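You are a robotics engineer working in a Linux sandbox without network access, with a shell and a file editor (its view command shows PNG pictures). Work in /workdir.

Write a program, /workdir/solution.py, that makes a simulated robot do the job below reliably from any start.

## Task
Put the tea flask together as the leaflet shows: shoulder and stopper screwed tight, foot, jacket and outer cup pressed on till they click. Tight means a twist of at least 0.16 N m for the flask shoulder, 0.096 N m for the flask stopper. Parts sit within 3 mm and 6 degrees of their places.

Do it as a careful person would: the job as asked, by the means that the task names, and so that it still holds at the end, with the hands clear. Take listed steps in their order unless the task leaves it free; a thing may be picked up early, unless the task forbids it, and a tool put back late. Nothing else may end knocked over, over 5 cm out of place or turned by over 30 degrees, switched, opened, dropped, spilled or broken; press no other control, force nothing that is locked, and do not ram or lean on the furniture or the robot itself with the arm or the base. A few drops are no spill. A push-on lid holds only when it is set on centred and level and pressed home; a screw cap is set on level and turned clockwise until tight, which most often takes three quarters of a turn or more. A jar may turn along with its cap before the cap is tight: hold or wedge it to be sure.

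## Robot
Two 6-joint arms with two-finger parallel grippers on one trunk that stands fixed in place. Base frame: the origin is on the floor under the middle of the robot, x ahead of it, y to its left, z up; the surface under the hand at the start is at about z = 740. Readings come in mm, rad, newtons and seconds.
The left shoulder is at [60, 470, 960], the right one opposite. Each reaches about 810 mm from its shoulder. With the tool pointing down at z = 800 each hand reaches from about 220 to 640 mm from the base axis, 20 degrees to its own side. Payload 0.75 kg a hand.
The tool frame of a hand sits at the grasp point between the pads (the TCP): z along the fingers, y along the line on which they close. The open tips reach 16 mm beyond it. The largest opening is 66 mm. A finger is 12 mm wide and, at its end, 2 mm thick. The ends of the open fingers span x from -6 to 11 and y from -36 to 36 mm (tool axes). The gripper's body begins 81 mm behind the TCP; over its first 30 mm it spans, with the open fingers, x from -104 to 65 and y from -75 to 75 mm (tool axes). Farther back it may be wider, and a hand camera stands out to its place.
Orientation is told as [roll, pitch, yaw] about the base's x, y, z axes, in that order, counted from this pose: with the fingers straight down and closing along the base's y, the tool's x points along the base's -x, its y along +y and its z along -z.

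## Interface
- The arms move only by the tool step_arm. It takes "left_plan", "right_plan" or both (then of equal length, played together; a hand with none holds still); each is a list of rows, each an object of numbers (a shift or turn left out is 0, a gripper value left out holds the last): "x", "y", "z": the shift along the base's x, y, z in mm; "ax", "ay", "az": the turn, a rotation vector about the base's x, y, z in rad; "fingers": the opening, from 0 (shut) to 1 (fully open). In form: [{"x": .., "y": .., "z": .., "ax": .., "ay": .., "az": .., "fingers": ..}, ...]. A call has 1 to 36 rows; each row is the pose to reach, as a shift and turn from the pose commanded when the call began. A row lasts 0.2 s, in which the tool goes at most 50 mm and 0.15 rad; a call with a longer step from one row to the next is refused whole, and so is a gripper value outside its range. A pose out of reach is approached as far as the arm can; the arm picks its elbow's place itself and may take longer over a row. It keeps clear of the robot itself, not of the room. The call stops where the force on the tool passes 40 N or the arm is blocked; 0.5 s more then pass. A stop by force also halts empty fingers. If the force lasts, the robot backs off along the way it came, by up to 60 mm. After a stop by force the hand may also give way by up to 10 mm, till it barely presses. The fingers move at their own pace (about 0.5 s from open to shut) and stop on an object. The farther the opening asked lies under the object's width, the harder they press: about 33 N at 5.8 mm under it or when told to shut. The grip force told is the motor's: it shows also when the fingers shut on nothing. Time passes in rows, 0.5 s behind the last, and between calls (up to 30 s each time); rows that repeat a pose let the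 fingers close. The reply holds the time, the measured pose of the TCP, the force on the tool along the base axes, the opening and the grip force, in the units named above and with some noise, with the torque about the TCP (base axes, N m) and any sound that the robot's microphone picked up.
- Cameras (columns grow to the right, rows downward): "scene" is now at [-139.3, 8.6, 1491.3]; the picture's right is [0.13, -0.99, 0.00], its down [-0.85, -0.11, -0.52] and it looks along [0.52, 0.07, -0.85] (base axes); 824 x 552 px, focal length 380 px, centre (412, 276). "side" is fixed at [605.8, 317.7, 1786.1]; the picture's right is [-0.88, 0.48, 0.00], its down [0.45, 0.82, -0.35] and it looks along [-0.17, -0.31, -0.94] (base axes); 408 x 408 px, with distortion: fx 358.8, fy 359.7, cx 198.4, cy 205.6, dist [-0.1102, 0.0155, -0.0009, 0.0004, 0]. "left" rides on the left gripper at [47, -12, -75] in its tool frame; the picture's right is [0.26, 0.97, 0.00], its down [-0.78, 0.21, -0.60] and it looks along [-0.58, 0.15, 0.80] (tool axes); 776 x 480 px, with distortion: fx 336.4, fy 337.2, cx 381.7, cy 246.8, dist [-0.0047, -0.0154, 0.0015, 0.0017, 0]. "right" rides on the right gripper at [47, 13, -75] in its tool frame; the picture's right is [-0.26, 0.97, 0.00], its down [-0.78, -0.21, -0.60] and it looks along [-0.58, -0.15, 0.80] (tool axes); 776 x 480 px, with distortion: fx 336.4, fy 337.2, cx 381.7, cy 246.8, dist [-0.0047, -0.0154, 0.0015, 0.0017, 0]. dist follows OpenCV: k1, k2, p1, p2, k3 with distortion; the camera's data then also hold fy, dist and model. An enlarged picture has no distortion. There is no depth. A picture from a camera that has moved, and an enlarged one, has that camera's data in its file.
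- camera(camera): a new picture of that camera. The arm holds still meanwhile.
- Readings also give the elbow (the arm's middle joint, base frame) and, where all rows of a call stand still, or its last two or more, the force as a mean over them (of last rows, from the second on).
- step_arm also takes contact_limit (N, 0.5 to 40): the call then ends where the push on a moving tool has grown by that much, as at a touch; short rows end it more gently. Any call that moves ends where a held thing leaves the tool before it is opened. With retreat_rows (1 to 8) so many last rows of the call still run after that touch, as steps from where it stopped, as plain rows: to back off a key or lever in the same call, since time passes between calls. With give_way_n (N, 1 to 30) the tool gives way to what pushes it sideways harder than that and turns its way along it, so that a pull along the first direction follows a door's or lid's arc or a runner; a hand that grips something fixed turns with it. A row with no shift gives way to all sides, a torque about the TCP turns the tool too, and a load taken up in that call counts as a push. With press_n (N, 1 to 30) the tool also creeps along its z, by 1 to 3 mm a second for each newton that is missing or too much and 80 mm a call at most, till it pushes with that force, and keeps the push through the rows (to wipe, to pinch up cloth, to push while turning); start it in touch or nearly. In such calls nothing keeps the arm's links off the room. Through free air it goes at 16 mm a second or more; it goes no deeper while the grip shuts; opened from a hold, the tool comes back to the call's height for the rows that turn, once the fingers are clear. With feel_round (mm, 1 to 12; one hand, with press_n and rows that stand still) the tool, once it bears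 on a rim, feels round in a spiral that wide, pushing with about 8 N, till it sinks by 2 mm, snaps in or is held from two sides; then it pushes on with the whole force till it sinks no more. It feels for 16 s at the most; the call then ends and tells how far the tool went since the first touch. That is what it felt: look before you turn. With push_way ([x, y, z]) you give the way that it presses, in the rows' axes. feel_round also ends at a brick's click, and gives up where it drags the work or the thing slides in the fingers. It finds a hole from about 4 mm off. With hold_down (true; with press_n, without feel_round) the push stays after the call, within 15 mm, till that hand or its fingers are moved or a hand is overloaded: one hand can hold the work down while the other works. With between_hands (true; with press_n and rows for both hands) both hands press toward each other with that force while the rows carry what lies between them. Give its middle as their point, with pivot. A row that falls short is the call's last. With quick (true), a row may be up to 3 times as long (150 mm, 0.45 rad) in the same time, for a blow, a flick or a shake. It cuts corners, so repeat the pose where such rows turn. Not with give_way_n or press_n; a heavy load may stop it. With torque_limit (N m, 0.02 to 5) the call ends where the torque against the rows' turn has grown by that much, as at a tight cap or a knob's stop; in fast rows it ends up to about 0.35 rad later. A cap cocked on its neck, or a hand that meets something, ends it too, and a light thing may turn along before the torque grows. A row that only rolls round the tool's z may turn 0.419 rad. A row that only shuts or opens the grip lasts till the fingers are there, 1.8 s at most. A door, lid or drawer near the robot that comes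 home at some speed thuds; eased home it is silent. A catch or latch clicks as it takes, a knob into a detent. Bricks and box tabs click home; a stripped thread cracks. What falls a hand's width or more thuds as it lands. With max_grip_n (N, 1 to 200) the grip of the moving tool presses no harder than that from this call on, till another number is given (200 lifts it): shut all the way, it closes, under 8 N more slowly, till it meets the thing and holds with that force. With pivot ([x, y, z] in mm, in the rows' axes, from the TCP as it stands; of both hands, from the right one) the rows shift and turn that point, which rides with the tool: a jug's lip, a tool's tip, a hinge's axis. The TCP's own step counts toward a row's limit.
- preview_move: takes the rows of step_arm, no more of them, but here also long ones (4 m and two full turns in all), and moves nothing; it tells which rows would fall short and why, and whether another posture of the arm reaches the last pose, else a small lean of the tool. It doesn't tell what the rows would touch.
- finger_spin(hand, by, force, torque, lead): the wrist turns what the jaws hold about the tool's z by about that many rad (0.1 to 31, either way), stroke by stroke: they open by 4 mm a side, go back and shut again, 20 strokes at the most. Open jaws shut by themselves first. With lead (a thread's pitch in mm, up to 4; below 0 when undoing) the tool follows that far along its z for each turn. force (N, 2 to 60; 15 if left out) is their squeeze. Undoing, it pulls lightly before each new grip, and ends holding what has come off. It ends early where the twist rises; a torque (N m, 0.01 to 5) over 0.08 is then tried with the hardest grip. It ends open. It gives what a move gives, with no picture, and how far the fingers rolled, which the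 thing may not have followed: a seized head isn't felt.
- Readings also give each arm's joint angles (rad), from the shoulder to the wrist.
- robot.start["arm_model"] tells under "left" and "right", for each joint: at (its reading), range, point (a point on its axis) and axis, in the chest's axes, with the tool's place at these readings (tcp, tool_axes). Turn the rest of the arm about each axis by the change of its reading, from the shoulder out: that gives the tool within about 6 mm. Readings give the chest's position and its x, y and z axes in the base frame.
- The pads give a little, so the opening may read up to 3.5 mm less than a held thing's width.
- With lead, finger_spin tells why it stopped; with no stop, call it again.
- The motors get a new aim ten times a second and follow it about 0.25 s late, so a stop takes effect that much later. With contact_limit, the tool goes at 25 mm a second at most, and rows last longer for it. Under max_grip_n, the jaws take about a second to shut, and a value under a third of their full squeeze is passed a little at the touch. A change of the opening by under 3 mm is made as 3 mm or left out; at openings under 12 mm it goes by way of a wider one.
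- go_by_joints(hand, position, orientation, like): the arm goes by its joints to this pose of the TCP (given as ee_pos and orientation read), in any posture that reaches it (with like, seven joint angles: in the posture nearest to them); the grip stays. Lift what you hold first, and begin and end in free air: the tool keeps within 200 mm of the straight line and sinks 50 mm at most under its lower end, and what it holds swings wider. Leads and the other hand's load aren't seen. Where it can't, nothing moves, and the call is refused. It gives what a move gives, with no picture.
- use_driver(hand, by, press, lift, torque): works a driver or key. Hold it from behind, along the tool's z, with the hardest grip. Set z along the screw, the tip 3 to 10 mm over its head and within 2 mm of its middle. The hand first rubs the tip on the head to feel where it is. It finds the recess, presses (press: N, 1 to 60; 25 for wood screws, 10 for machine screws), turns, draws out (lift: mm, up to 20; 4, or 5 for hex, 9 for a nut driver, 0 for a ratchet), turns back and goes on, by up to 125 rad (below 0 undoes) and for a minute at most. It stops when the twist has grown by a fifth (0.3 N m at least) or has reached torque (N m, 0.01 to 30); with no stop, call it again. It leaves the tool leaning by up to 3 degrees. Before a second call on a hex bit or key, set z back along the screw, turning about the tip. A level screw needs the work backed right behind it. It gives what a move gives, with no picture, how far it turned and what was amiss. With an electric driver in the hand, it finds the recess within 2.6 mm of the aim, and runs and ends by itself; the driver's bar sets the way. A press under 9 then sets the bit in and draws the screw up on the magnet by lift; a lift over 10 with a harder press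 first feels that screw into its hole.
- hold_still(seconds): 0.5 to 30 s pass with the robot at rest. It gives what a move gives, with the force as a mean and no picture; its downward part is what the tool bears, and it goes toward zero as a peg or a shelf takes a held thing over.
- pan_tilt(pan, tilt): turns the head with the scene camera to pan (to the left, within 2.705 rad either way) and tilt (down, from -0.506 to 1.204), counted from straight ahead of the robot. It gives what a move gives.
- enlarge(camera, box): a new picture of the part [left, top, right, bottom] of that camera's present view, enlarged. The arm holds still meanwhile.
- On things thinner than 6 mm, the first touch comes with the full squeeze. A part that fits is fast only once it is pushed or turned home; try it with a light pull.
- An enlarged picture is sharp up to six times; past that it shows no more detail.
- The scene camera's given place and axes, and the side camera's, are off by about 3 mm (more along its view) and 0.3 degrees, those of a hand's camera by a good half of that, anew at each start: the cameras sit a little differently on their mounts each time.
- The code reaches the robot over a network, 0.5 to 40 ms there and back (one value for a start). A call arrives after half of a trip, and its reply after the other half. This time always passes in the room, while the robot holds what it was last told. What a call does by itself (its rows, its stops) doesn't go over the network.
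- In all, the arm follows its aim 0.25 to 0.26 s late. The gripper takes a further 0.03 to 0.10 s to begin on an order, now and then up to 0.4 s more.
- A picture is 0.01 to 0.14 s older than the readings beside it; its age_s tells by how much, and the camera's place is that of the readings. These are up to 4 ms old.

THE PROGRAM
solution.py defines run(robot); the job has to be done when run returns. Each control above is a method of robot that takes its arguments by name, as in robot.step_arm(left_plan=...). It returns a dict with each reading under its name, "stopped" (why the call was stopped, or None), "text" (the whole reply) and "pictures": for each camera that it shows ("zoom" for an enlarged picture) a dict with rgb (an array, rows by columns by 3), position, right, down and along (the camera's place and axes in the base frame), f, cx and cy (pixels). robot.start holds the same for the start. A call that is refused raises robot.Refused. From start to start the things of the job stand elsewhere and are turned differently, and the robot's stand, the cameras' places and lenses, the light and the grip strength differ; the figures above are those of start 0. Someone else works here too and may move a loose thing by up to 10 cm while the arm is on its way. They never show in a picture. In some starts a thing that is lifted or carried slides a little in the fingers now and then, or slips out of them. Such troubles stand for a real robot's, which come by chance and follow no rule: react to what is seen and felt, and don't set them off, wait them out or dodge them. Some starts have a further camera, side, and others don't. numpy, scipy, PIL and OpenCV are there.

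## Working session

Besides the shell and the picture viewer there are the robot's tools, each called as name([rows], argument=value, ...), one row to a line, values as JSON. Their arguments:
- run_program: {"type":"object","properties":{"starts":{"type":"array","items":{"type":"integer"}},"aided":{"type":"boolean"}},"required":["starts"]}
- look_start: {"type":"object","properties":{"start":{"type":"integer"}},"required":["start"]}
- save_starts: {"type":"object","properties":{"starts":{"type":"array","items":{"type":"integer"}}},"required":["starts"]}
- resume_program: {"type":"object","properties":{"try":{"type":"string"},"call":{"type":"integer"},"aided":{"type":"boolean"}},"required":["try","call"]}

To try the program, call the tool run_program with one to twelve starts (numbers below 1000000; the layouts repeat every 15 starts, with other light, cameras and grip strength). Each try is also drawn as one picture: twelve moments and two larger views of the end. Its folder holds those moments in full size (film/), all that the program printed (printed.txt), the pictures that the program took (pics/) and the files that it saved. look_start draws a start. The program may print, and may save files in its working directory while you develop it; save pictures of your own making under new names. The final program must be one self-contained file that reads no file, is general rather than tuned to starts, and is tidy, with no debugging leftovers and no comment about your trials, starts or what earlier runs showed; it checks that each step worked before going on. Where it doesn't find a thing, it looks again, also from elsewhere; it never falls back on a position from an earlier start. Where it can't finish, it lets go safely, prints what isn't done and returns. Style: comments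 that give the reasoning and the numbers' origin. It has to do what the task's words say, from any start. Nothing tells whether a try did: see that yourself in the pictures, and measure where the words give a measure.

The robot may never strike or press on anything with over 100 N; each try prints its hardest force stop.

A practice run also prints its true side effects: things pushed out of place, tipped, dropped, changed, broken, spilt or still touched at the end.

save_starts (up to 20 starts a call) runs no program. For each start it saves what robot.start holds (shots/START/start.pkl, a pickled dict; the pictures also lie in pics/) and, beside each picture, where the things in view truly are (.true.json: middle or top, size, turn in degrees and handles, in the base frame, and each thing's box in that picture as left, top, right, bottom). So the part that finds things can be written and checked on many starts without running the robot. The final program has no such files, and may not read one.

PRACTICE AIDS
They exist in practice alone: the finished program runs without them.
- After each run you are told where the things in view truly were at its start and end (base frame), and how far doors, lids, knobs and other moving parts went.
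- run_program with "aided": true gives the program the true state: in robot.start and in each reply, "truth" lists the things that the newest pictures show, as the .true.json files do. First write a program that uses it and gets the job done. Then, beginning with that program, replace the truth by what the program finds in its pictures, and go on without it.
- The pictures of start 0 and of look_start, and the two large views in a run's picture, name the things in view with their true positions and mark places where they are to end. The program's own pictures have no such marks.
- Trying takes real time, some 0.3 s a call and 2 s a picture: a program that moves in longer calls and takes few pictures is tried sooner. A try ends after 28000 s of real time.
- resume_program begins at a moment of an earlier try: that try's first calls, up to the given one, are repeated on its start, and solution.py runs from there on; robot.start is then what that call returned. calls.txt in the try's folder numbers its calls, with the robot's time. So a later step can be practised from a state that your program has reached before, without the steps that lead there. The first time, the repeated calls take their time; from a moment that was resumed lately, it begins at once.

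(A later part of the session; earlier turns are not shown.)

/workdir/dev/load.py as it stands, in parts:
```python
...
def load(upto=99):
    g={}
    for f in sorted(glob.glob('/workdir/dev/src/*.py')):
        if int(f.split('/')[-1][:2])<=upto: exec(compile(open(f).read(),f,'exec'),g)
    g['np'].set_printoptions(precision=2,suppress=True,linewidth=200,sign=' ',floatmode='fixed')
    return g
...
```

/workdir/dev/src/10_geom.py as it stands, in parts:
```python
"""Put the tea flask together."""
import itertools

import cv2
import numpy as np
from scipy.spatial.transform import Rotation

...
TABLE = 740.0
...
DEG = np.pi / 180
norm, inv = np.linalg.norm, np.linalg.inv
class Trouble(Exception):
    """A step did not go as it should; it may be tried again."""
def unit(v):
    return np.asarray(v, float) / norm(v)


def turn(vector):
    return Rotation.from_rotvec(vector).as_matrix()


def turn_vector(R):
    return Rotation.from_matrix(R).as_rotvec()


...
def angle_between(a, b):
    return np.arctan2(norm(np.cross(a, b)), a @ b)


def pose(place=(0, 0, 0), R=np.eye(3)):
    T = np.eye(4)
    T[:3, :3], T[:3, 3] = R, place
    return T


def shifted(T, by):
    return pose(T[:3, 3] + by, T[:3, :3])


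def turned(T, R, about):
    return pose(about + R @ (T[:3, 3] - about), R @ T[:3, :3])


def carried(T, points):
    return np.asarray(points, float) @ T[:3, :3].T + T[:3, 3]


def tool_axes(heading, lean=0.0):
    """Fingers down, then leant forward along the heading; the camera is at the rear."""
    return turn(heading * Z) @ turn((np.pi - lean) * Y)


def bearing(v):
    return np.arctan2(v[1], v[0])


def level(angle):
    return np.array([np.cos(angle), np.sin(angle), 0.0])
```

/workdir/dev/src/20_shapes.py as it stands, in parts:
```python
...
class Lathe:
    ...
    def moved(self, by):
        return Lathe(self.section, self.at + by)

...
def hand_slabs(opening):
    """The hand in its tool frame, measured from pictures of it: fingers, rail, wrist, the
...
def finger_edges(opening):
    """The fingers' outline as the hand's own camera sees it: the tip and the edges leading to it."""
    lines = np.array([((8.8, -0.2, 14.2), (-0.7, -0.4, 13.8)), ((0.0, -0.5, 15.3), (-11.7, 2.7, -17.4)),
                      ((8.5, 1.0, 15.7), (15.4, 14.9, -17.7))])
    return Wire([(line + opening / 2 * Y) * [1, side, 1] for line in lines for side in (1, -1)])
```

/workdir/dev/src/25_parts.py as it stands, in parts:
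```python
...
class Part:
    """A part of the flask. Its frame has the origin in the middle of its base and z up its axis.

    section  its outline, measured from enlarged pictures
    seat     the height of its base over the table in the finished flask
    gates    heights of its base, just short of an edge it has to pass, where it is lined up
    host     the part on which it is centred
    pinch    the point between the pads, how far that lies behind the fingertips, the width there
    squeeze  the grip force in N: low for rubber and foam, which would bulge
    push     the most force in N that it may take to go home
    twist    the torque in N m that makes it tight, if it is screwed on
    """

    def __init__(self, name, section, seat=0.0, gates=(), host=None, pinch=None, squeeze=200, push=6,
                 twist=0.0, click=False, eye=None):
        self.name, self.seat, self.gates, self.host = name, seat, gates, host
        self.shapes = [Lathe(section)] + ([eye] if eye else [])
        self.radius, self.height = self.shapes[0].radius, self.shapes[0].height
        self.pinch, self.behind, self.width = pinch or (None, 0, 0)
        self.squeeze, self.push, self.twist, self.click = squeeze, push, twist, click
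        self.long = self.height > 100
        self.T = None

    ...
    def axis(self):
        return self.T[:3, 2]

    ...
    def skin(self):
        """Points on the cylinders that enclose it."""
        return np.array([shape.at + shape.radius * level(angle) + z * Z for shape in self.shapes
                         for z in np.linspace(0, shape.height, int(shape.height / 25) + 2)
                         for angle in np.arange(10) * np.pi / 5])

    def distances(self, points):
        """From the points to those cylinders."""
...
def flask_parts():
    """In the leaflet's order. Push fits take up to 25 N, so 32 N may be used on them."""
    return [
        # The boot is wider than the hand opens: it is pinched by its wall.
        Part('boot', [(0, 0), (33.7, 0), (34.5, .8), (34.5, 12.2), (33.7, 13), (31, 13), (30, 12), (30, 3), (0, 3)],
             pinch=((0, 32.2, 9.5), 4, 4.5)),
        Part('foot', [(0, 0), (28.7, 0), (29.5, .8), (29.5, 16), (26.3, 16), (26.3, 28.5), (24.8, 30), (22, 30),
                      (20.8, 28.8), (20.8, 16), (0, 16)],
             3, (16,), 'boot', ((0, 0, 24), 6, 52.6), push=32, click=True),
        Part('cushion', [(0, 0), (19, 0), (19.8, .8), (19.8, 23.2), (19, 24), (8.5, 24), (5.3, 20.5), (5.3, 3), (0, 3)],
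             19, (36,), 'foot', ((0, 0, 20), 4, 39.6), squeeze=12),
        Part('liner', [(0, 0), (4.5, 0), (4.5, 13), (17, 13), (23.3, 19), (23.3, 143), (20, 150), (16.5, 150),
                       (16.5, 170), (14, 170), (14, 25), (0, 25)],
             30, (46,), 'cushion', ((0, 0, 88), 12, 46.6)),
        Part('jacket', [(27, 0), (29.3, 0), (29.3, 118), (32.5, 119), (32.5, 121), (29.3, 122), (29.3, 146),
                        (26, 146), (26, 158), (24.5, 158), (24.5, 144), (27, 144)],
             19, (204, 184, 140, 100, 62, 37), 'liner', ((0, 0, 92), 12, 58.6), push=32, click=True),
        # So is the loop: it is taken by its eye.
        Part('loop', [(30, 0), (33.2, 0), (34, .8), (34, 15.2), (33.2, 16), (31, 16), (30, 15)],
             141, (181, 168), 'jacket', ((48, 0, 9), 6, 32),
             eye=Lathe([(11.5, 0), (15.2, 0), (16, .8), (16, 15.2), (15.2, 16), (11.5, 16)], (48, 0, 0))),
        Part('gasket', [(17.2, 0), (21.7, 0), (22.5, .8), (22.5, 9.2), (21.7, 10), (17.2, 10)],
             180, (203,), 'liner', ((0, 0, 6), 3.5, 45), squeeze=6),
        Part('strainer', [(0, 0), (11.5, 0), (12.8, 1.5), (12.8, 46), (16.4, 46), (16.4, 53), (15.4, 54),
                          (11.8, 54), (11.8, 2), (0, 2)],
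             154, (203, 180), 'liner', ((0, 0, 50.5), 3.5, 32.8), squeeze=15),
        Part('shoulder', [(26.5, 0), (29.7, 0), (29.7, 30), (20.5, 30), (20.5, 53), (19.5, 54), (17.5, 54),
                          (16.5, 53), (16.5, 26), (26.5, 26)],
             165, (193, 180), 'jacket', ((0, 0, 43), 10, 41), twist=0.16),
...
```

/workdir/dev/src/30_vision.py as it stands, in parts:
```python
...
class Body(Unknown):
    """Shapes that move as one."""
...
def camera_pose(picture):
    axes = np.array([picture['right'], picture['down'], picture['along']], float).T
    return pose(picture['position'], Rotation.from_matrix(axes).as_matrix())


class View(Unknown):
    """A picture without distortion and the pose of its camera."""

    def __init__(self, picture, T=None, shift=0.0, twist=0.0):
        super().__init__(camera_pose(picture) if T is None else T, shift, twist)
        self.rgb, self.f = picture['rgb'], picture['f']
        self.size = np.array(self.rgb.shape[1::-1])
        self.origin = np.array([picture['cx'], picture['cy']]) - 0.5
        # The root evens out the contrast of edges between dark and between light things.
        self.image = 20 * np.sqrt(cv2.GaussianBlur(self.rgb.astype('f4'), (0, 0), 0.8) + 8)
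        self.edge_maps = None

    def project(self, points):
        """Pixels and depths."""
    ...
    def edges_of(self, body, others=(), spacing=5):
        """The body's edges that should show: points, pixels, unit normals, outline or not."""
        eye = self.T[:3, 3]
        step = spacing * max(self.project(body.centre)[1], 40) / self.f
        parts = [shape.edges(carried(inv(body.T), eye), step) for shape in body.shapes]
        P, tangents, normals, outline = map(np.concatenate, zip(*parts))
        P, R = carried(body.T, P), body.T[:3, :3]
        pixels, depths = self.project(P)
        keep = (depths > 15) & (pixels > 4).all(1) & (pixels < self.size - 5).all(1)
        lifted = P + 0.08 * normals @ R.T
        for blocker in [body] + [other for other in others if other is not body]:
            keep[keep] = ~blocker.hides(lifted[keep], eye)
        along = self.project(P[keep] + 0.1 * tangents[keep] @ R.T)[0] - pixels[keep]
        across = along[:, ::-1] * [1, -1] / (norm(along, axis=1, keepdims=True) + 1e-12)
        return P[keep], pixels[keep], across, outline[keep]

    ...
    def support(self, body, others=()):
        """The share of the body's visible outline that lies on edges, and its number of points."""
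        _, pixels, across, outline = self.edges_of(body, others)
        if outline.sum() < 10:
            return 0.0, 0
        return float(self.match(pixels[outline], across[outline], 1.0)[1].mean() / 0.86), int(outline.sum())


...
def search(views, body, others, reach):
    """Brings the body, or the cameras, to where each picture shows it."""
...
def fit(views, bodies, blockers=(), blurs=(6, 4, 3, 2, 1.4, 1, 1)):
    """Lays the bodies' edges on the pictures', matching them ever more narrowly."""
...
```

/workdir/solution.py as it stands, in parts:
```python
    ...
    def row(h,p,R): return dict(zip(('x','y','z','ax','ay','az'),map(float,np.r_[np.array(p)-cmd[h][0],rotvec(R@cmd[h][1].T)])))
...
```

View /workdir/pics/a.png

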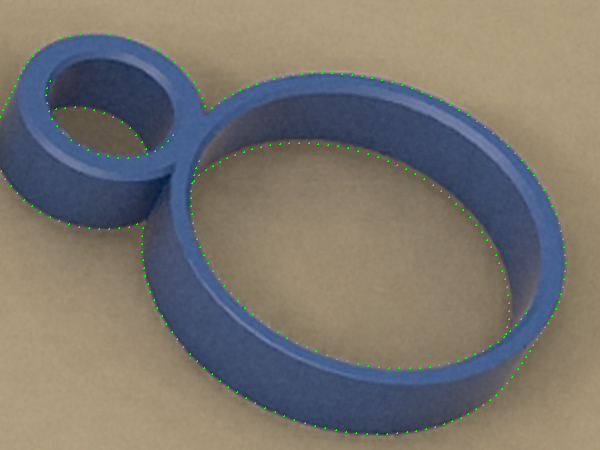

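```bash
cd /workdir/dev && python3 - <<'E'
s=open('src/25_parts.py').read()
s=s.replace("[(30, 0), (33.2, 0), (34, .8), (34, 15.2), (33.2, 16), (31, 16), (30, 15)]","[(31.5, 0), (33.2, 0), (34, .8), (34, 15.2), (33.2, 16), (31, 16), (30, 15), (30, 1.5)]")
s=s.replace("((48, 0, 9), 6, 32)","((47.5, 0, 9), 6, 33)").replace("[(11.5, 0), (15.2, 0), (16, .8), (16, 15.2), (15.2, 16), (11.5, 16)], (48, 0, 0)","[(11.5, 0), (15.7, 0), (16.5, .8), (16.5, 15.2), (15.7, 16), (11.5, 16)], (47.5, 0, 0)")
open('src/25_parts.py','w').write(s)
E
cat > src/40_arm.py <<'E'
# -------------------------------------------------------------------- arms

# Link lengths and the crank in the upper arm, fitted to the joint and pose readings.
UPPER_ARM, FOREARM, WRIST, CRANK = 305.9, 300.0, 199.7, 0.1965
# The joints' ranges less a margin; the elbow also keeps away from being straight.
LOWEST = np.array([-2.9, -1.7, 0.42, -2.9, -1.72, -2.93])
HIGHEST = np.array([2.9, 1.19, 2.9, 2.9, 2.08, 2.93])
# N mm per rad, from pushing on the table.
STIFFNESS = np.array([255, 255, 255, 120, 120, 120]) * 1000.0
DOWN = np.diag([-1.0, 1.0, -1.0])
OPEN = 66.0
TIP = np.array([4.0, 0.0, 15.0])


def spin(axis, angles):
    return turn(np.multiply.outer(angles, axis))


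def difference(A, B):
    """The shift and the turn that take pose A to pose B."""
    return np.r_[B[:3, 3] - A[:3, 3], turn_vector(B[:3, :3] @ A[:3, :3].T)]


def eased(count):
    """Shares of a way, from 0 to 1, for a move that starts and ends slowly."""
    return (1 - np.cos(np.linspace(0, np.pi, int(count) + 2))) / 2


class Arm:
    """One arm. The rows it sends are worked out joint by joint, because each joint stops short
    of its order by a lag that depends on the way it last moved.

    read    the joint angles as read          offset  what the cameras show them to be off by
    order   the joint angles last ordered     aim     the true angles which that was to give
    held    the part in the fingers           grip    that part's pose in the tool frame
    """

    def __init__(self, robot, name):
        self.robot, self.name = robot, name
        left = name == 'left'
        self.shoulder = np.array([60.0, 470.0 if left else -470.0, 960.0])
        self.signs = np.array([-1, 1, 1, -1, 1, -1]) if left else np.ones(6)
        self.offset, self.held, self.grip, self.heard = np.zeros(6), None, None, ''
        self.side, self.extra_lag = np.ones(6, int), np.zeros((2, 6))
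        self.note(robot.start)
        self.order, self.aim = self.read, self.q

    # ---- kinematics

    def links(self, q):
        """The elbow, the wrist and the tool's axes, for one posture or many."""
        q = np.asarray(q).T
        swing = spin(Z, q[0])
        elbow = self.shoulder + UPPER_ARM * (swing @ spin(Y, q[1] + CRANK))[..., 2]
        fore = swing @ spin(Y, q[1] + q[2])
        return elbow, elbow + FOREARM * fore[..., 2], fore @ spin(Z, q[3]) @ spin(Y, q[4]) @ spin(Z, q[5])

    def tool(self, q):
        _, wrist, R = self.links(q)
        return pose(wrist + WRIST * R[:, 2], R)

    def jacobian(self, q):
        elbow, wrist, R = self.links(q)
        across, fore = level(q[0] + np.pi / 2), unit(wrist - elbow)
        axes = np.array([Z, across, across, fore, turn(q[3] * fore) @ across, R[:, 2]])
        points = np.array([self.shoulder, self.shoulder, elbow, wrist, wrist, wrist])
        return np.c_[np.cross(axes, wrist + WRIST * R[:, 2] - points), axes].T

    def posture(self, T):
        """Joint angles for a pose, with the forearm rolled least; None if out of reach."""
        reach = T[:3, 3] - WRIST * T[:3, 2] - self.shoulder
        span = norm(reach)
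        if not 50 < span < UPPER_ARM + FOREARM:
            return None
        slope = np.arctan2(norm(reach[:2]), reach[2])
        upper = slope - np.arccos((UPPER_ARM ** 2 + span ** 2 - FOREARM ** 2) / (2 * UPPER_ARM * span))
        fore = slope + np.arccos((FOREARM ** 2 + span ** 2 - UPPER_ARM ** 2) / (2 * FOREARM * span))
        M = (spin(Z, bearing(reach)) @ spin(Y, fore)).T @ T[:3, :3]
        s = 1 if M[0, 2] > 0 else -1
        q = np.array([bearing(reach), upper - CRANK, fore - upper + CRANK, np.arctan2(s * M[1, 2], s * M[0, 2]),
                      s * np.arccos(np.clip(M[2, 2], -1, 1)), np.arctan2(s * M[2, 1], -s * M[2, 0])])
        return q if ((q > LOWEST) & (q < HIGHEST)).all() else None

    def solve(self, T, near, free_yaw=False, damping=6.0):
        """Joint angles near the given ones that put the tool at T. The damping keeps a straight
        wrist from whirling; so does leaving the turn about the vertical free, where it is."""
        weights, q = np.array([1, 1, 1, 150, 150, 15 if free_yaw else 150]), near
        for _ in range(4):
            J = np.r_[self.jacobian(q) * weights[:, None], damping * np.eye(6)]
            q = q + np.linalg.lstsq(J, np.r_[difference(self.tool(q), T) * weights, damping * (near - q)], None)[0]
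        return q

    # ---- state

    @property
    def q(self):
        return self.read + self.offset

    @property
    def T(self):
        return self.tool(self.q)

    def note(self, reply):
        name = self.name
        angles = Rotation.from_euler('xyz', reply[name + '_orientation'])
        self.read_pose = pose(reply[name + '_ee_pos'], angles.as_matrix() @ DOWN)
        self.read = self.solve(self.read_pose, self.signs * np.delete(reply[name + '_joint angles'], 2), damping=50)
        self.force, self.moment = np.array(reply[name + '_ft_force']), np.array(reply[name + '_moment'])
        self.opening = reply[name + '_opening']
        self.heard += reply['text']
        if self.held:
            self.held.T = self.T @ self.grip

    def learn(self, T):
        """Takes T as the tool's true pose."""
        change = self.solve(T, self.q, damping=20) - self.q
        self.offset, self.aim = self.offset + change, self.aim + change

    def lag(self, q):
        """Reading less order at rest, for the side each joint last moved to. Measured by moving
        to and fro; the shoulder's friction grows with the load on it."""
        _, wrist, R = self.links(q)
        lever = norm((wrist + WRIST / 2 * R[:, 2] - self.shoulder)[:2])
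        rising = np.array([-0.17, 0.2, -0.15, -0.2, -0.1, -0.3])
        falling = np.array([0.2, 0.6 + 0.0042 * lever, 0.7, 0.2, 0.55, 0.3])
        return np.where(self.side, rising, falling) * DEG + self.extra_lag[self.side, np.arange(6)]

    # ---- moves

    def send(self, orders, fingers=None, **options):
        """Plays joint orders as rows, split to keep within a row's 50 mm and 0.15 rad."""
        poses, last = [], self.order
        for order in orders:
            step = difference(self.tool(last), self.tool(order))
            count = int(max(norm(step[:3]) / 42, norm(step[3:]) / 0.125, np.abs(order - last).max() / 0.14)) + 1
            poses += list(np.linspace(last, order, count + 1)[1:])
            last = order
        poses += [last] * 2
        while poses:
            count = 36 if np.abs(np.array(poses[:36]) - self.order).sum(1).max() < 2.8 else 18
            batch, poses = poses[:count], poses[count:]
            rows = [dict(zip(('x', 'y', 'z', 'ax', 'ay', 'az'), difference(self.tool(self.order), self.tool(order)).tolist()))
                    for order in batch]
            if fingers is not None:
                rows[0]['fingers'] = float(np.clip(fingers / OPEN, 0, 1))
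            reply = self.robot.step_arm(**{self.name + '_plan': rows}, **options)
            self.note(reply)
            self.order = batch[-1]
            if reply['stopped']:
                self.order, self.aim = self.read, self.q
                raise Trouble(f"the {self.name} arm was stopped: {reply['stopped']}")

    def follow(self, path, push=None):
        """Goes through the postures, the first being the present aim. With a push (N, downward)
        the hand is in touch with something, so that where it ends up says nothing of the lag."""
        path = np.asarray(path)
        moving, steps, orders = np.ptp(path, axis=0) > 0.03 * DEG, np.diff(path, axis=0), []
        for q, step in zip(path, np.r_[steps[:1], steps]):
            self.side = np.where(moving & (step != 0), step > 0, self.side).astype(int)
            orders.append(q - self.offset - self.lag(q))
        if push:
            # Springs wound up by the joints' torques for that force push straight down.
            orders = [order - push * self.jacobian(path[-1])[2] / STIFFNESS for order in orders]
        self.send(orders)
        self.aim = path[-1]
        if push is None:
            slot = self.side, np.arange(6)
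            self.extra_lag[slot] = np.clip(self.extra_lag[slot] + self.q - self.aim, -DEG, DEG)
            self.aim = self.q

    def swing(self, postures):
        """Joint-space moves through the postures."""
        path = [self.aim]
        for q in postures:
            travel = max(np.abs(q - path[-1]).max() / 0.085, norm(difference(self.tool(path[-1]), self.tool(q))[:3]) / 25)
            path += list(path[-1] + eased(travel + 1)[1:, None] * (q - path[-1]))
        self.follow(path)

    def slide(self, T, push=None, pace=8.0, free_yaw=False):
        """A straight move of about pace mm a row."""
        start, path = self.tool(self.aim), [self.aim]
        way = difference(start, T)
        for share in eased(max(norm(way[:3]), 150 * norm(way[3:])) / pace)[1:]:
            path.append(self.solve(pose(start[:3, 3] + share * way[:3], turn(share * way[3:]) @ start[:3, :3]),
                                   path[-1], free_yaw))
        self.follow(path, push)

    def fingers(self, opening, squeeze=200):
        self.send([self.order] * 4, opening, max_grip_n=squeeze)

    def settle(self, q):
        """Orders a posture outright, in free air, so that the order is known again."""
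        self.order = q - self.offset - self.lag(q)
        T = self.tool(self.order)
        self.note(self.robot.go_by_joints(
            hand=self.name, position=T[:3, 3].tolist(), like=np.insert(self.signs * self.order, 2, 0).tolist(),
            orientation=Rotation.from_matrix(T[:3, :3] @ DOWN).as_euler('xyz').tolist()))
        self.aim = self.q

E
grep -n "max_grip" -r ../runs/00*/solution.py | head; python3 - <<'E'
import pickle
log,pics=pickle.load(open('/workdir/runs/006_start0/log.pkl','rb'))
seen=set()
for l in log:
    if l['tag'] in ('byj','f','press','limit') and l['tag'] not in seen or (l['stopped'] and 's' not in seen):
        seen.add(l['tag']); 
        if l['stopped']: seen.add('s')
        print(l['tag'],l['stopped'],'|',l['text'][:900]); print()
E
```

```text
byj None | t: 2.0
left_ee_pos: [328.7, 558.1, 892.5]
left_orientation: [-0.007, 0.026, -0.002]
left_ft_force: [5.4, 2.9, -0.2]
left_moment: [0.01, 0.16, -0.01]
left_opening: 66.0
left_gripper_force: 0.1
left_joint angles: [-0.316, -0.059, 0.0, 2.234, -0.003, 0.995, -0.316]
left_elbow: [100.1, 483.0, 1262.9]
right_ee_pos: [370.8, -192.7, 977.4]
right_orientation: [-0.009, 0.009, 0.002]
right_ft_force: [-0.2, -1.0, -0.7]
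right_moment: [0.06, -0.01, -0.02]
right_opening: 66.0
right_gripper_force: 0.0
right_joint angles: [0.728, 0.227, 0.0, 1.553, 0.0, 1.375, 0.726]
right_elbow: [154.1, -386.9, 1239.0]
chest position: [-0.1, 0.0, 959.8]
chest axes: [[1.0, 0.0001, 0.0], [-0.0001, 1.0, 0.0], [0.0, 0.0, 1.0]]
head pan, tilt: [0.126, 1.021]

f None | t: 3.5
left_ee_pos: [328.5, 558.3, 892.1]
left_orientation: [-0.007, 0.026, 0.0]
left_ft_force: [6.6, 1.9, -0.6]
left_mean force: [6.31, 1.45, -0.74]
left_moment: [-0.03, 0.15, -0.03]
left_opening: 66.0
left_gripper_force: 0.1
left_joint angles: [-0.316, -0.059, 0.0, 2.236, -0.002, 0.991, -0.316]
left_elbow: [100.1, 483.0, 1262.9]
right_ee_pos: [370.8, -192.8, 977.4]
right_orientation: [-0.009, 0.009, 0.002]
right_ft_force: [-0.1, -0.2, -0.8]
right_mean force: [-0.47, -0.53, -0.32]
right_moment: [0.07, -0.02, 0.02]
right_opening: 66.0
right_gripper_force: 0.1
right_joint angles: [0.728, 0.227, 0.0, 1.553, 0.0, 1.375, 0.726]
right_elbow: [153.0, -386.9, 1239.2]
left joints allow a turn about the tool's z of: [2.618, -3.316]
chest position: [-0.1, 0.0, 959.8]
chest axes: [[1.0, 0.0, 0.0], [0.0, 1.0, 0.0], [0.0, 0.0, 1.0]]
head pan, tilt: [0.126, 1.021]

push stopped in row 2 (left hand): the force on the tool passed its limit at 51 N (the readings are from after the stop); the commanded pose is now the measured one | t: 49.3
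left_ee_pos: [398.3, 118.9, 757.3]
left_orientation: [0.002, 0.0, -0.756]
left_ft_force: [-11.8, 10.4, 19.0]
left_moment: [0.2, 0.25, -0.07]
left_opening: 0.0
left_gripper_force: 0.1
left_joint angles: [0.805, 0.752, 0.0, 1.466, -0.003, 0.923, 0.051]
left_elbow: [232.0, 291.0, 1138.0]
right_ee_pos: [318.8, -539.3, 1009.7]
right_orientation: [0.004, 0.035, 0.0]
right_ft_force: [-0.4, 0.7, -0.4]
right_moment: [-0.02, -0.13, 0.04]
right_opening: 66.0
right_gripper_force: 0.1
right_joint angles: [-0.257, -0.262, 0.0, 2.019, -0.007, 1.419, -0.257]
right_elbow: [41.2, -465.0, 1264.8]
left joints allow a turn about the tool's z of: [2.967, -2.967]
chest position: [-0.5, 0.1, 960.0]
chest axes: [[1.0, -0.0001, 0.0004], [0.0001, 1.0, -0.0001], [-0.0004, 0.0001, 1.0]]
head pan, tilt: [0.126, 1.021]
stops so far: 1, the hardest at 51 N
stopped in row 2 (left hand): the force on the tool pas

press None | t: 61.8
left_ee_pos: [403.6, 113.5, 778.8]
left_orientation: [0.002, -0.021, -0.756]
left_ft_force: [0.8, -1.6, 2.4]
left_mean force: [1.17, -1.41, 2.38]
left_moment: [0.15, 0.11, 0.0]
left_opening: 0.0
left_gripper_force: 0.1
left_joint angles: [0.805, 0.719, 0.0, 1.445, -0.002, 0.958, 0.051]
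left_elbow: [228.1, 294.8, 1145.9]
right_ee_pos: [318.8, -539.2, 1009.7]
right_orientation: [0.004, 0.035, 0.0]
right_ft_force: [-0.7, -0.1, -0.5]
right_mean force: [-0.59, -0.29, -0.63]
right_moment: [0.01, -0.1, 0.05]
right_opening: 66.0
right_gripper_force: 0.1
right_joint angles: [-0.257, -0.262, 0.0, 2.019, -0.007, 1.419, -0.257]
right_elbow: [41.2, -465.0, 1264.8]
left joints allow a turn about the tool's z of: [2.967, -2.967]
chest position: [0.1, -0.0, 960.1]
chest axes: [[1.0, 0.0, 0.0], [0.0, 1.0, 0.0], [0.0, 0.0, 1.0]]
head pan, tilt: [0.126, 1.021]
stops so far: 2, the hardest at 51 N

limit stopped in row 2 (left hand): the force on the tool changed by as much as was asked; the commanded pose now lies on the row's line, as far along as the tool got | t: 78.3
left_ee_pos: [399.0, 120.5, 757.6]
left_orientation: [0.003, 0.005, -0.752]
left_ft_force: [-2.0, 1.2, 6.4]
left_moment: [-0.17, -0.08, -0.01]
left_opening: 0.0
left_gripper_force: 0.2
left_joint angles: [0.803, 0.752, 0.0, 1.466, -0.003, 0.929, 0.052]
left_elbow: [233.1, 290.8, 1138.0]
right_ee_pos: [318.8, -539.2, 1009.7]
right_orientation: [0.002, 0.035, 0.0]
right_ft_force: [-0.6, -0.2, -0.4]
right_moment: [0.0, -0.22, 0.0]
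right_opening: 66.0
right_gripper_force: 0.0
right_joint angles: [-0.257, -0.262, 0.0, 2.019, -0.007, 1.419, -0.257]
right_elbow: [41.2, -465.0, 1264.8]
left joints allow a turn about the tool's z of: [2.967, -2.967]
chest position: [-0.1, 0.0, 960.1]
chest axes: [[1.0, 0.0, 0.0001], [0.0, 1.0, 0.0], [-0.0001, 0.0, 1.0]]
head pan, tilt: [0.126, 1.021]
stops so far: 2, the hardest at 51 N
stopped in row 2 (left hand): the force on the tool changed by as muc
```

```bash
cd /workdir/dev && python3 - <<'E'
import pickle,numpy as np
truth,log=pickle.load(open('../runs/004_start0/log.pkl','rb'))
for l in log[:3]+log[13:16]:
    print(l['tag'],l['cam'],{k:(v if k!='rgb' else v.shape) for k,v in l['pic'].items()})
print(set((l['tag'],l['cam'],'dist' in l['pic']) for l in log[13:]))
E
grep -n "enlarge\|pan_tilt" ../runs/00[34]*/solution.py
```

```text
flask boot scene {'position': array([-139.3,    8.6, 1491.3]), 'right': array([ 0.1255, -0.9921,  0.    ]), 'down': array([-0.8462, -0.1071, -0.522 ]), 'along': array([ 0.5178,  0.0655, -0.853 ]), 'f': 2605.9, 'cx': 350.2, 'cy': 780.7, 'age_s': 0.029, 'rgb': (552, 824, 3)}
liner cushion scene {'position': array([-139.3,    8.6, 1491.3]), 'right': array([ 0.1255, -0.9921,  0.    ]), 'down': array([-0.8462, -0.1071, -0.522 ]), 'along': array([ 0.5178,  0.0655, -0.853 ]), 'f': 2605.9, 'cx': 528.7, 'cy': 986.7, 'age_s': 0.046, 'rgb': (552, 824, 3)}
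steel liner scene {'position': array([-139.3,    8.6, 1491.3]), 'right': array([ 0.1255, -0.9921,  0.    ]), 'down': array([-0.8462, -0.1071, -0.522 ]), 'along': array([ 0.5178,  0.0655, -0.853 ]), 'f': 2605.9, 'cx': 975.1, 'cy': 519.8, 'age_s': 0.039, 'rgb': (552, 824, 3)}
pose left {'position': array([455.1, 201.4, 979.9]), 'right': array([ 0.3304,  0.9437, -0.0183]), 'down': array([ 0.7645, -0.2563,  0.5915]), 'along': array([ 0.5536, -0.2094, -0.806 ]), 'f': 336.4, 'cx': 381.7, 'cy': 246.8, 'fy': 337.2, 'dist': array([-0.0047, -0.0154,  0.0015,  0.0017,  0.    ]), 'model': 'radial', 'age_s': 0.038, 'rgb': (480, 776, 3)}
hand scene {'position': array([-139.3,    8.6, 1491.3]), 'right': array([ 0.1255, -0.9921,  0.    ]), 'down': array([-0.8462, -0.1071, -0.522 ]), 'along': array([ 0.5178,  0.0655, -0.853 ]), 'f': 1737.3, 'cx': 608.8, 'cy': 878.0, 'age_s': 0.034, 'rgb': (552, 824, 3)}
pose left {'position': array([456.3, 199.8, 924.7]), 'right': array([ 0.3304,  0.9437, -0.0192]), 'down': array([ 0.7603, -0.254 ,  0.5979]), 'along': array([ 0.5593, -0.2121, -0.8014]), 'f': 336.4, 'cx': 381.7, 'cy': 246.8, 'fy': 337.2, 'dist': array([-0.0047, -0.0154,  0.0015,  0.0017,  0.    ]), 'model': 'radial', 'age_s': 0.049, 'rgb': (480, 776, 3)}
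{('pose', 'left', True), ('step', 'left', True), ('pose', 'right', True), ('hand', 'scene', False)}
../runs/003_start0/solution.py:17:        z=robot.enlarge(camera='scene',box=[int(c[0]-w),int(c[1]-w*.66),int(c[0]+w),int(c[1]+w*.66)])
../runs/004_start0/solution.py:24:        z=robot.enlarge(camera='scene',box=[int(c[0]-w),int(c[1]-w*.66),int(c[0]+w),int(c[1]+w*.66)])
```

```bash
cd /workdir/dev && python3 - <<'E'
s=open('src/40_arm.py').read()
s=s.replace("""        self.force, self.moment = np.array(reply[name + '_ft_force']), np.array(reply[name + '_moment'])
""","""        self.force = np.array(reply.get(name + '_mean force', reply[name + '_ft_force']))
        self.moment = np.array(reply[name + '_moment'])
""")
open('src/40_arm.py','w').write(s)
s=open('src/30_vision.py').read()
s=s.replace('''    """A picture without distortion and the pose of its camera."""

    def __init__(self, picture, T=None, shift=0.0, twist=0.0):
        super().__init__(camera_pose(picture) if T is None else T, shift, twist)
''','''    """A picture without distortion and the pose of its camera. A hand's camera carries that
    hand along: a body whose pose is given in the camera's frame."""

    def __init__(self, picture, T=None, shift=0.0, twist=0.0, hand=None):
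        super().__init__(camera_pose(picture) if T is None else T, shift, twist)
        self.hand, self.blockers = hand, []
''')
s=s.replace('''        for blocker in [body] + [other for other in others if other is not body]:
''','''        blockers = [body] + [other for other in [*others, *self.blockers] if other is not body]
        if self.hand:
            blockers.append(Body(self.hand.shapes, self.T @ self.hand.T))
        for blocker in blockers:
''')
open('src/30_vision.py','w').write(s)
s=open('src/25_parts.py').read()
s=s.replace("twist=0.0, click=False, eye=None):","twist=0.0, click=False, eye=None, wall=0.0):")
s=s.replace("        self.long = self.height > 100\n","        self.wall, self.long = wall, self.height > 100\n")
s=s.replace("pinch=((0, 32.2, 9.5), 4, 4.5)),","wall=4.5),").replace("((47.5, 0, 9), 6, 33),","((47.5, 0, 9), 6, 33), wall=4,")
s=s.replace('''    twist    the torque in N m that makes it tight, if it is screwed on
''','''    twist    the torque in N m that makes it tight, if it is screwed on
    wall     the wall's thickness, if it can be carried by that
''')
open('src/25_parts.py','w').write(s)
s=open('src/10_geom.py').read()
s=s.replace("import itertools\n","import collections\nimport functools\nimport itertools\n").replace("from scipy.spatial.transform","from scipy.spatial import cKDTree\nfrom scipy.spatial.transform")
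s=s.replace('''def turned(T''','''def backed(T, by):
    """The tool's pose drawn back along its fingers."""
    return shifted(T, -by * T[:3, 2])


def turned(T''')
open('src/10_geom.py','w').write(s)
E
cat > src/50_plan.py <<'E'
# ---------------------------------------------------------------- planning

# A way to take a part: the tool's pose in the part's frame and the width between the pads.
Grip = collections.namedtuple('Grip', 'cost tool width depth')
# The robot's own deck, in front of which the table begins.
DECK_FRONT, DECK_TOP = 155.0, 860.0
FLASK_HEIGHT = 250.0
# Room in mm round the hand: for work guided by a camera, and for blind moves.
NEAR, FAR = 11.0, 28.0


@functools.lru_cache
def hand_points(opening):
    """Points on the fingers, and on the rest of the hand."""
    skins = [slab.skin() for slab in hand_slabs(opening)]
    return np.concatenate(skins[:2]), np.concatenate(skins[2:])


def pillar(place, radius, height):
    thing = Part('pillar', [(0, 0), (radius, 0), (radius, height), (0, height)])
    thing.T = pose([place[0], place[1], TABLE])
    return thing


def cheapest(options, rate):
    """The option with the least cost plus rating. Options are (cost, option); the rating, which
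    is slow to work out, is never negative, and infinite where the option is of no use."""
    best, least = None, np.inf
    for cost, option in sorted(options, key=lambda pair: pair[0]):
        if cost >= least:
            break
        cost += rate(option)
        if cost < least:
            best, least = option, cost
    return best


def grips(part, arm, to_mount):
    """The ways to take a part as it lies. Leaning the hand adds reach, at a cost."""
    found = []

    def add(cost, R, point, behind, width, depth):
        T = pose(point - R @ (TIP - behind * Z), R)
        found.append(Grip(cost, inv(part.T) @ T, width, depth))

    if abs(part.axis[2]) < 0.7:
        # On its side: across its axis, pitched along it or rolled round it.
        point = carried(part.T, part.pinch if part.long else part.height / 2 * Z)
        for flip, pitch, roll in itertools.product((0, np.pi), range(-45, 46, 15), (0, 15, -15, 26, -26, 34, -34, 41, -41)):
            R = turn(roll * DEG * part.axis) @ tool_axes(bearing(part.axis) + flip, pitch * DEG)
            behind = part.behind if abs(roll) < 20 else 6
            if not to_mount or (abs(roll) < 20 and -0.55 < R[:, 2] @ part.axis < 0.05):
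                add(0.25 * abs(roll) + 0.1 * abs(pitch), R, point, behind, part.width, behind + 0.6 * part.radius)
        return found
    leans = (0,) if to_mount and (part.twist or part.click) else (0, 10, 20) if to_mount else (0, 12, 22, 30, 37, 43, 48)
    outward = bearing(part.centre - arm.shoulder)
    eye = part.shapes[-1].at.any()
    for lean, turn_by in itertools.product(leans, range(-165, 166, 15)):
        heading, cost = outward + turn_by * DEG, 0.3 * lean + 0.01 * abs(turn_by)
        R = tool_axes(heading, lean * DEG)
        if lean and abs(turn_by) > 45:
            continue
        if part.pinch and not (eye and abs(R[:, 1] @ part.T[:3, 0]) > 0.25):
            add(cost, R, carried(part.T, part.pinch), part.behind, part.width, part.height - part.pinch[2] + part.behind)
        for side in (1, -1) if part.wall and not to_mount else ():
            point = part.T[:3, 3] + side * (part.radius - part.wall / 2) * R[:, 1] + (part.height - 3.5) * Z
            if not eye or norm(point - carried(part.T, part.pinch)) > 38:
                add(cost + 3, R, point, 4, part.wall, 7.5)
    return found


def opening_for(width):
    return min(OPEN, width + 18)


class Bench:
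    """What stands where on the table, and the room that leaves the arms.

    parts   the flask's parts        built  those that are in place, the boot first
    lumps   other, low things        walls  the ground taken by tall things, as a tree of points
    """

    def __init__(self, left, right):
        self.left, self.right = left, right
        self.parts, self.built, self.lumps, self.walls = flask_parts(), [], [], None

    def __getitem__(self, name):
        return next(part for part in self.parts if part.name == name)

    @property
    def site(self):
        return self.parts[0].T[:3, 3]

    def things(self):
        return [thing for thing in self.parts + self.lumps if thing.T is not None]

    def cloud(self, arm, postures, opening, load):
        """Points on the fingers with their load, on the rest of the hand, and along the forearm."""
        elbow, wrist, R = arm.links(postures)
        front, back = hand_points(round(opening))
        if load is not None:
            front = np.r_[front, load]
        tcp = (wrist + WRIST * R[..., 2])[:, None]
        forearm = wrist[:, None] + np.linspace(0, 1, 10)[:, None] * (elbow - wrist)[:, None]
        return tcp + front @ R.transpose(0, 2, 1), tcp + back @ R.transpose(0, 2, 1), forearm

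    @staticmethod
    def load(part, grip):
        return None if part is None else carried(grip, part.skin())

    def room(self, arm, postures, opening, load=None, touching=(), away=(), alone=False):
        """The least distance of the arm from anything, for each posture. The fingers, which the
        camera guides, get by with less, and they and their load may be `touching` some things.
        Things that are `away` by then are left out; so is the other arm, if this one is `alone`."""
        front, back, forearm = self.cloud(arm, postures, opening, load)
        other = self.right if arm is self.left else self.left
        clouds = self.cloud(other, [other.q], other.opening, self.load(other.held, other.grip))
        trees = [] if alone else [(cKDTree(np.r_[clouds[0][0], clouds[1][0]]), 8), (cKDTree(clouds[2][0]), 50)]
        least = np.full(len(postures), 99.0)
        for points, slack in ((front, 6), (back, 0), (forearm, -45)):
            height = points[..., 2]
            gaps = [np.maximum(points[..., 0] - DECK_FRONT, height - DECK_TOP)]
            if points is not front or not touching:
                gaps.append(height - TABLE)
            if self.walls is not None:
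                gaps.append(np.maximum(self.walls.query(points[..., :2], distance_upper_bound=90)[0], height - 1030))
            gaps += [tree.query(points, distance_upper_bound=130)[0] - radius for tree, radius in trees]
            low, high = points.min((0, 1)) - 170, points.max((0, 1)) + 170
            for thing in self.things():
                left_out = thing is arm.held or thing in away or (points is front and thing in touching)
                if not left_out and (thing.centre > low).all() and (thing.centre < high).all():
                    gaps.append(thing.distances(points))
            least = np.minimum(least, np.min(gaps, (0, 2)) + slack)
        return least

    def rate(self, arm, poses, opening, **context):
        """How awkward a way through these tool poses is; infinite where it is not free."""
        postures = [arm.posture(T) for T in poses]
        if any(q is None for q in postures):
            return np.inf
        postures = np.array(postures)
        if np.ptp(postures[:, 3]) > 1.0:
            return np.inf
        room = self.room(arm, postures, opening, **context).min()
        # Near its limits a joint leaves no play for corrections.
        play = np.minimum(postures - LOWEST, HIGHEST - postures).min()
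        return np.inf if room < NEAR else (0.5 * max(FAR - room, 0) + 40 * max(0.12 - play, 0)
                                           + 2 * np.abs(postures[:, 3]).max())

    def rate_grip(self, arm, part, grip, **context):
        T, opening = part.T @ grip.tool, opening_for(grip.width)
        if carried(T, hand_points(round(opening))[0])[:, 2].min() < TABLE + 1.5:
            return np.inf
        return self.rate(arm, [T, backed(T, 25), backed(T, grip.depth + 35), shifted(T, 40 * Z)], opening,
                         touching=[part], **context)

    def mounting(self, part, grip, **context):
        """The part's pose in the flask, turned so that the left hand, which holds it at `grip`,
        has room all the way down, and its fingers do not hide it from the cameras."""
        heights = np.linspace(part.seat, part.gates[0] + 15, 6)
        outward = bearing(self.site - self.left.shoulder)
        options = []
        for yaw in np.arange(24) * 15 * DEG:
            T = pose(self.site, turn(yaw * Z))
            R = T[:3, :3] @ grip[:3, :3].T
            heading = bearing(R[:, 2] if part.long else -R[:, 0])
            wanted = outward if part.long else VIEW_HEADING
            options.append((5 * angle_between(level(heading), level(wanted)), T))

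        def rate(T):
            return self.rate(self.left, [shifted(T, h * Z) @ inv(grip) for h in heights], opening_for(part.width),
                             load=self.load(part, grip), touching=self.built, **context)
        return cheapest(options, rate)

    def plan_mount(self, part):
        """A grip by which the left hand can take the part and put it in, or None."""
        def rate(grip):
            cost = self.rate_grip(self.left, part, grip, alone=True)
            if cost < np.inf and self.mounting(part, inv(grip.tool), away=[part], alone=True) is None:
                return np.inf
            return cost
        return cheapest([(grip.cost, grip) for grip in grips(part, self.left, True)], rate)

    def gap(self, points, but=()):
        """How far the points are from the nearest thing."""
        gaps = [thing.distances(points) for thing in self.things() if thing not in but]
        return np.min(gaps + [self.walls.query(points[..., :2])[0]] if self.walls is not None else gaps, 0)

    def spots(self, part, site):
        """Free places, best first, where the left hand can take the part from straight above."""
        grid = np.array([(x, y, TABLE + 10) for x in range(250, 620, 20) for y in range(-100, 620, 20)])
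        reach, apart = norm((grid - self.left.shoulder)[:, :2], axis=1), norm((grid - site)[:, :2], axis=1)
        extent = part.height / 2 if part.long else max(norm(shape.at) + shape.radius for shape in part.shapes)
        free = np.minimum(self.gap(grid, [part]) - extent, apart - 95 - extent)
        cost = np.maximum(60 - free, 0) * 0.3 + norm(grid - part.centre, axis=1) * 0.01
        cost += np.maximum(reach - 500, 0) * 0.05
        usable = (free > 15) & (reach > 270) & (reach < (520 if extent > 40 else 555))
        return [(cost[i], grid[i] - 10 * Z) for i in np.flatnonzero(usable)]

    def setting_down(self, arm, part, grip, spots, check, **context):
        """A pose for the part on one of the spots, as it lies now but turned about the vertical."""
        lying = pose(part.T[:3, 3] - part.centre * [1, 1, 0], part.T[:3, :3])
        facing = bearing(part.centre - arm.shoulder)
        options = [(cost + 0.02 * abs(more), pose(spot * [1, 1, 0], turn((bearing(spot - arm.shoulder) - facing + more * DEG) * Z)) @ lying)
                   for cost, spot in spots if norm((spot - arm.shoulder)[:2]) < 600 + 200 * norm((part.T @ grip.tool)[:2, 2])
                   for more in (0, 45, -45, 90, -90)]

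        def rate(T):
            cost = self.rate(arm, [shifted(T @ grip.tool, h * Z) for h in (0, 40)] + [backed(T @ grip.tool, grip.depth + 25)],
                             opening_for(grip.width), touching=[part], away=[part], **context)
            if cost < np.inf:
                was, part.T = part.T, T
                cost, part.T = cost if check(part) else np.inf, was
            return cost
        return cheapest(sorted(options, key=lambda pair: pair[0])[:60], rate)

    def plan_ferry(self, part, spots, check):
        """An arm, a grip and a pose on one of the spots at which the part passes the check."""
        options = sorted(((grip.cost + self.rate_grip(arm, part, grip, alone=True), arm, grip)
                          for arm in (self.left, self.right) for grip in grips(part, arm, False)),
                         key=lambda option: option[0])
        failed = collections.Counter()
        for cost, arm, grip in options:
            kind = arm.name, round((part.T @ grip.tool)[2, 2], 2)
            if cost < np.inf and failed[kind] < 3:
                goal = self.setting_down(arm, part, grip, spots, check, alone=True)
                if goal is not None:
                    return arm, grip, goal
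                failed[kind] += 1
        return None

    def route(self, arm, goal):
        """Postures that lead to the goal: straight there, or by way of ends lifted and drawn in."""
        context = dict(opening=arm.opening, load=self.load(arm.held, arm.grip))
        ends = np.array([arm.aim, goal])
        end_room, end_places = self.room(arm, ends, **context), [arm.tool(q)[:3, 3] for q in ends]

        @functools.lru_cache
        def spare(a, b):
            way = np.linspace(a, b, int(np.abs(np.subtract(a, b)).max() / 0.05) + 2)
            _, wrist, R = arm.links(way)
            # Close to its ends a move may have as little room as they have.
            allowed = [room - 3 + 0.15 * norm(wrist + WRIST * R[..., 2] - place, axis=1)
                       for room, place in zip(end_room, end_places)]
            return (self.room(arm, way, **context) - np.minimum(np.min(allowed, 0), FAR)).min()

        def lifted(q):
            T, inward = arm.tool(q), -level(q[0])
            ways = [(h + abs(k), arm.posture(shifted(T, h * Z + k * inward))) for h, k in
                    ((60, 0), (120, 20), (40, 80), (180, 70), (120, 140), (250, 130), (320, 200), (160, -80))]
            return [(0, [])] + [(cost, [tuple(via)]) for cost, via in ways if via is not None]

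        start, goal = tuple(arm.aim), tuple(goal)
        options = [(a + b, [start, *first, *last, goal]) for a, first in lifted(arm.aim) for b, last in lifted(ends[1])]

        def rate(stops):
            lack = -min(spare(a, b) for a, b in zip(stops, stops[1:]))
            return np.inf if lack > 10 else 100 * max(lack, 0)
        stops = cheapest(options, rate)
        if stops is None:
            raise Trouble(f'the {arm.name} arm has no free way')
        return [np.array(stop) for stop in stops[1:]]


# The scene camera looks along +x and the right hand's along about 60 degrees: with this heading
# of the left hand both see between its fingers and past its own camera.
VIEW_HEADING = 40 * DEG

E
cat > src/55_eyes.py <<'E'
# ----------------------------------------------------------------- cameras


class Eyes:
    """Takes enlarged pictures, which have no distortion. The scene camera, once aimed, stays
    still and sets the frame in which everything else is measured."""

    def __init__(self, robot, arms):
        self.robot, self.arms, self.lenses, self.mounts = robot, arms, {}, {}
        for arm in arms:
            reply = robot.camera(camera=arm.name)
            arm.note(reply)
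            self.lenses[arm.name] = reply['pictures'][arm.name]
            self.mounts[arm.name] = inv(arm.read_pose) @ camera_pose(self.lenses[arm.name])
        self.aim_head(np.array([470.0, 150.0, TABLE + 40]))

    def aim_head(self, point):
        sight = point - self.robot.camera(camera='scene')['pictures']['scene']['position']
        self.robot.pan_tilt(pan=float(bearing(sight)), tilt=float(np.arctan2(-sight[2], norm(sight[:2]))))
        self.robot.hold_still(seconds=1)
        self.lenses['scene'] = self.robot.camera(camera='scene')['pictures']['scene']

    def enlarge(self, name, T, middle, size):
        """A picture that is size mm high at the point, and has it in the middle if it can."""
        lens = self.lenses[name]
        frame = np.array(lens['rgb'].shape[1::-1])
        seen = carried(inv(T), middle)
        half = frame / 2 * np.clip(size * lens['f'] / max(seen[2], 1) / frame[1], 1 / 6, 0.96)
        centre = np.clip([lens['cx'], lens['cy']] + lens['f'] * seen[:2] / max(seen[2], 1), half, frame - half)
        box = np.r_[centre - half, centre + half].round().astype(int).tolist()
        return self.robot.enlarge(camera=name, box=box)['pictures']['zoom']

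    def from_head(self, middle, size):
        view = View(self.enlarge('scene', camera_pose(self.lenses['scene']), middle, size))
        view.blockers = [Body(hand_slabs(arm.opening), arm.T) for arm in self.arms]
        return view

    def from_hand(self, arm, middle, size, shift=0.0, twist=0.0):
        mount = self.mounts[arm.name]
        T = arm.T @ mount
        view = View(self.enlarge(arm.name, T, middle, size), T, shift, twist, Body(hand_slabs(arm.opening)[:2], inv(mount)))
        view.blockers = [Body(hand_slabs(other.opening), other.T) for other in self.arms if other is not arm]
        return view

    def learn(self, arm, view):
        arm.learn(view.T @ inv(self.mounts[arm.name]))

    def calibrate(self, arm):
        """A hand's camera sits a millimetre or two off its given place: its own fingers show how."""
        view = self.from_hand(arm, carried(arm.T, TIP), 500, 2.0, 0.003)
        view.hand, view.blockers = None, []
        fingers = Body([finger_edges(arm.opening)], arm.T, middle=TIP)
        search([view], fingers, [], 6)
        fit([view], [fingers], blurs=(4, 2, 1.5, 1, 1))
        show('calibrate', [view], [fingers])  #dbg
        if view.support(fingers)[0] > 0.55:
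            self.mounts[arm.name] = inv(arm.T) @ view.T

E
```

```text
(no output)
```

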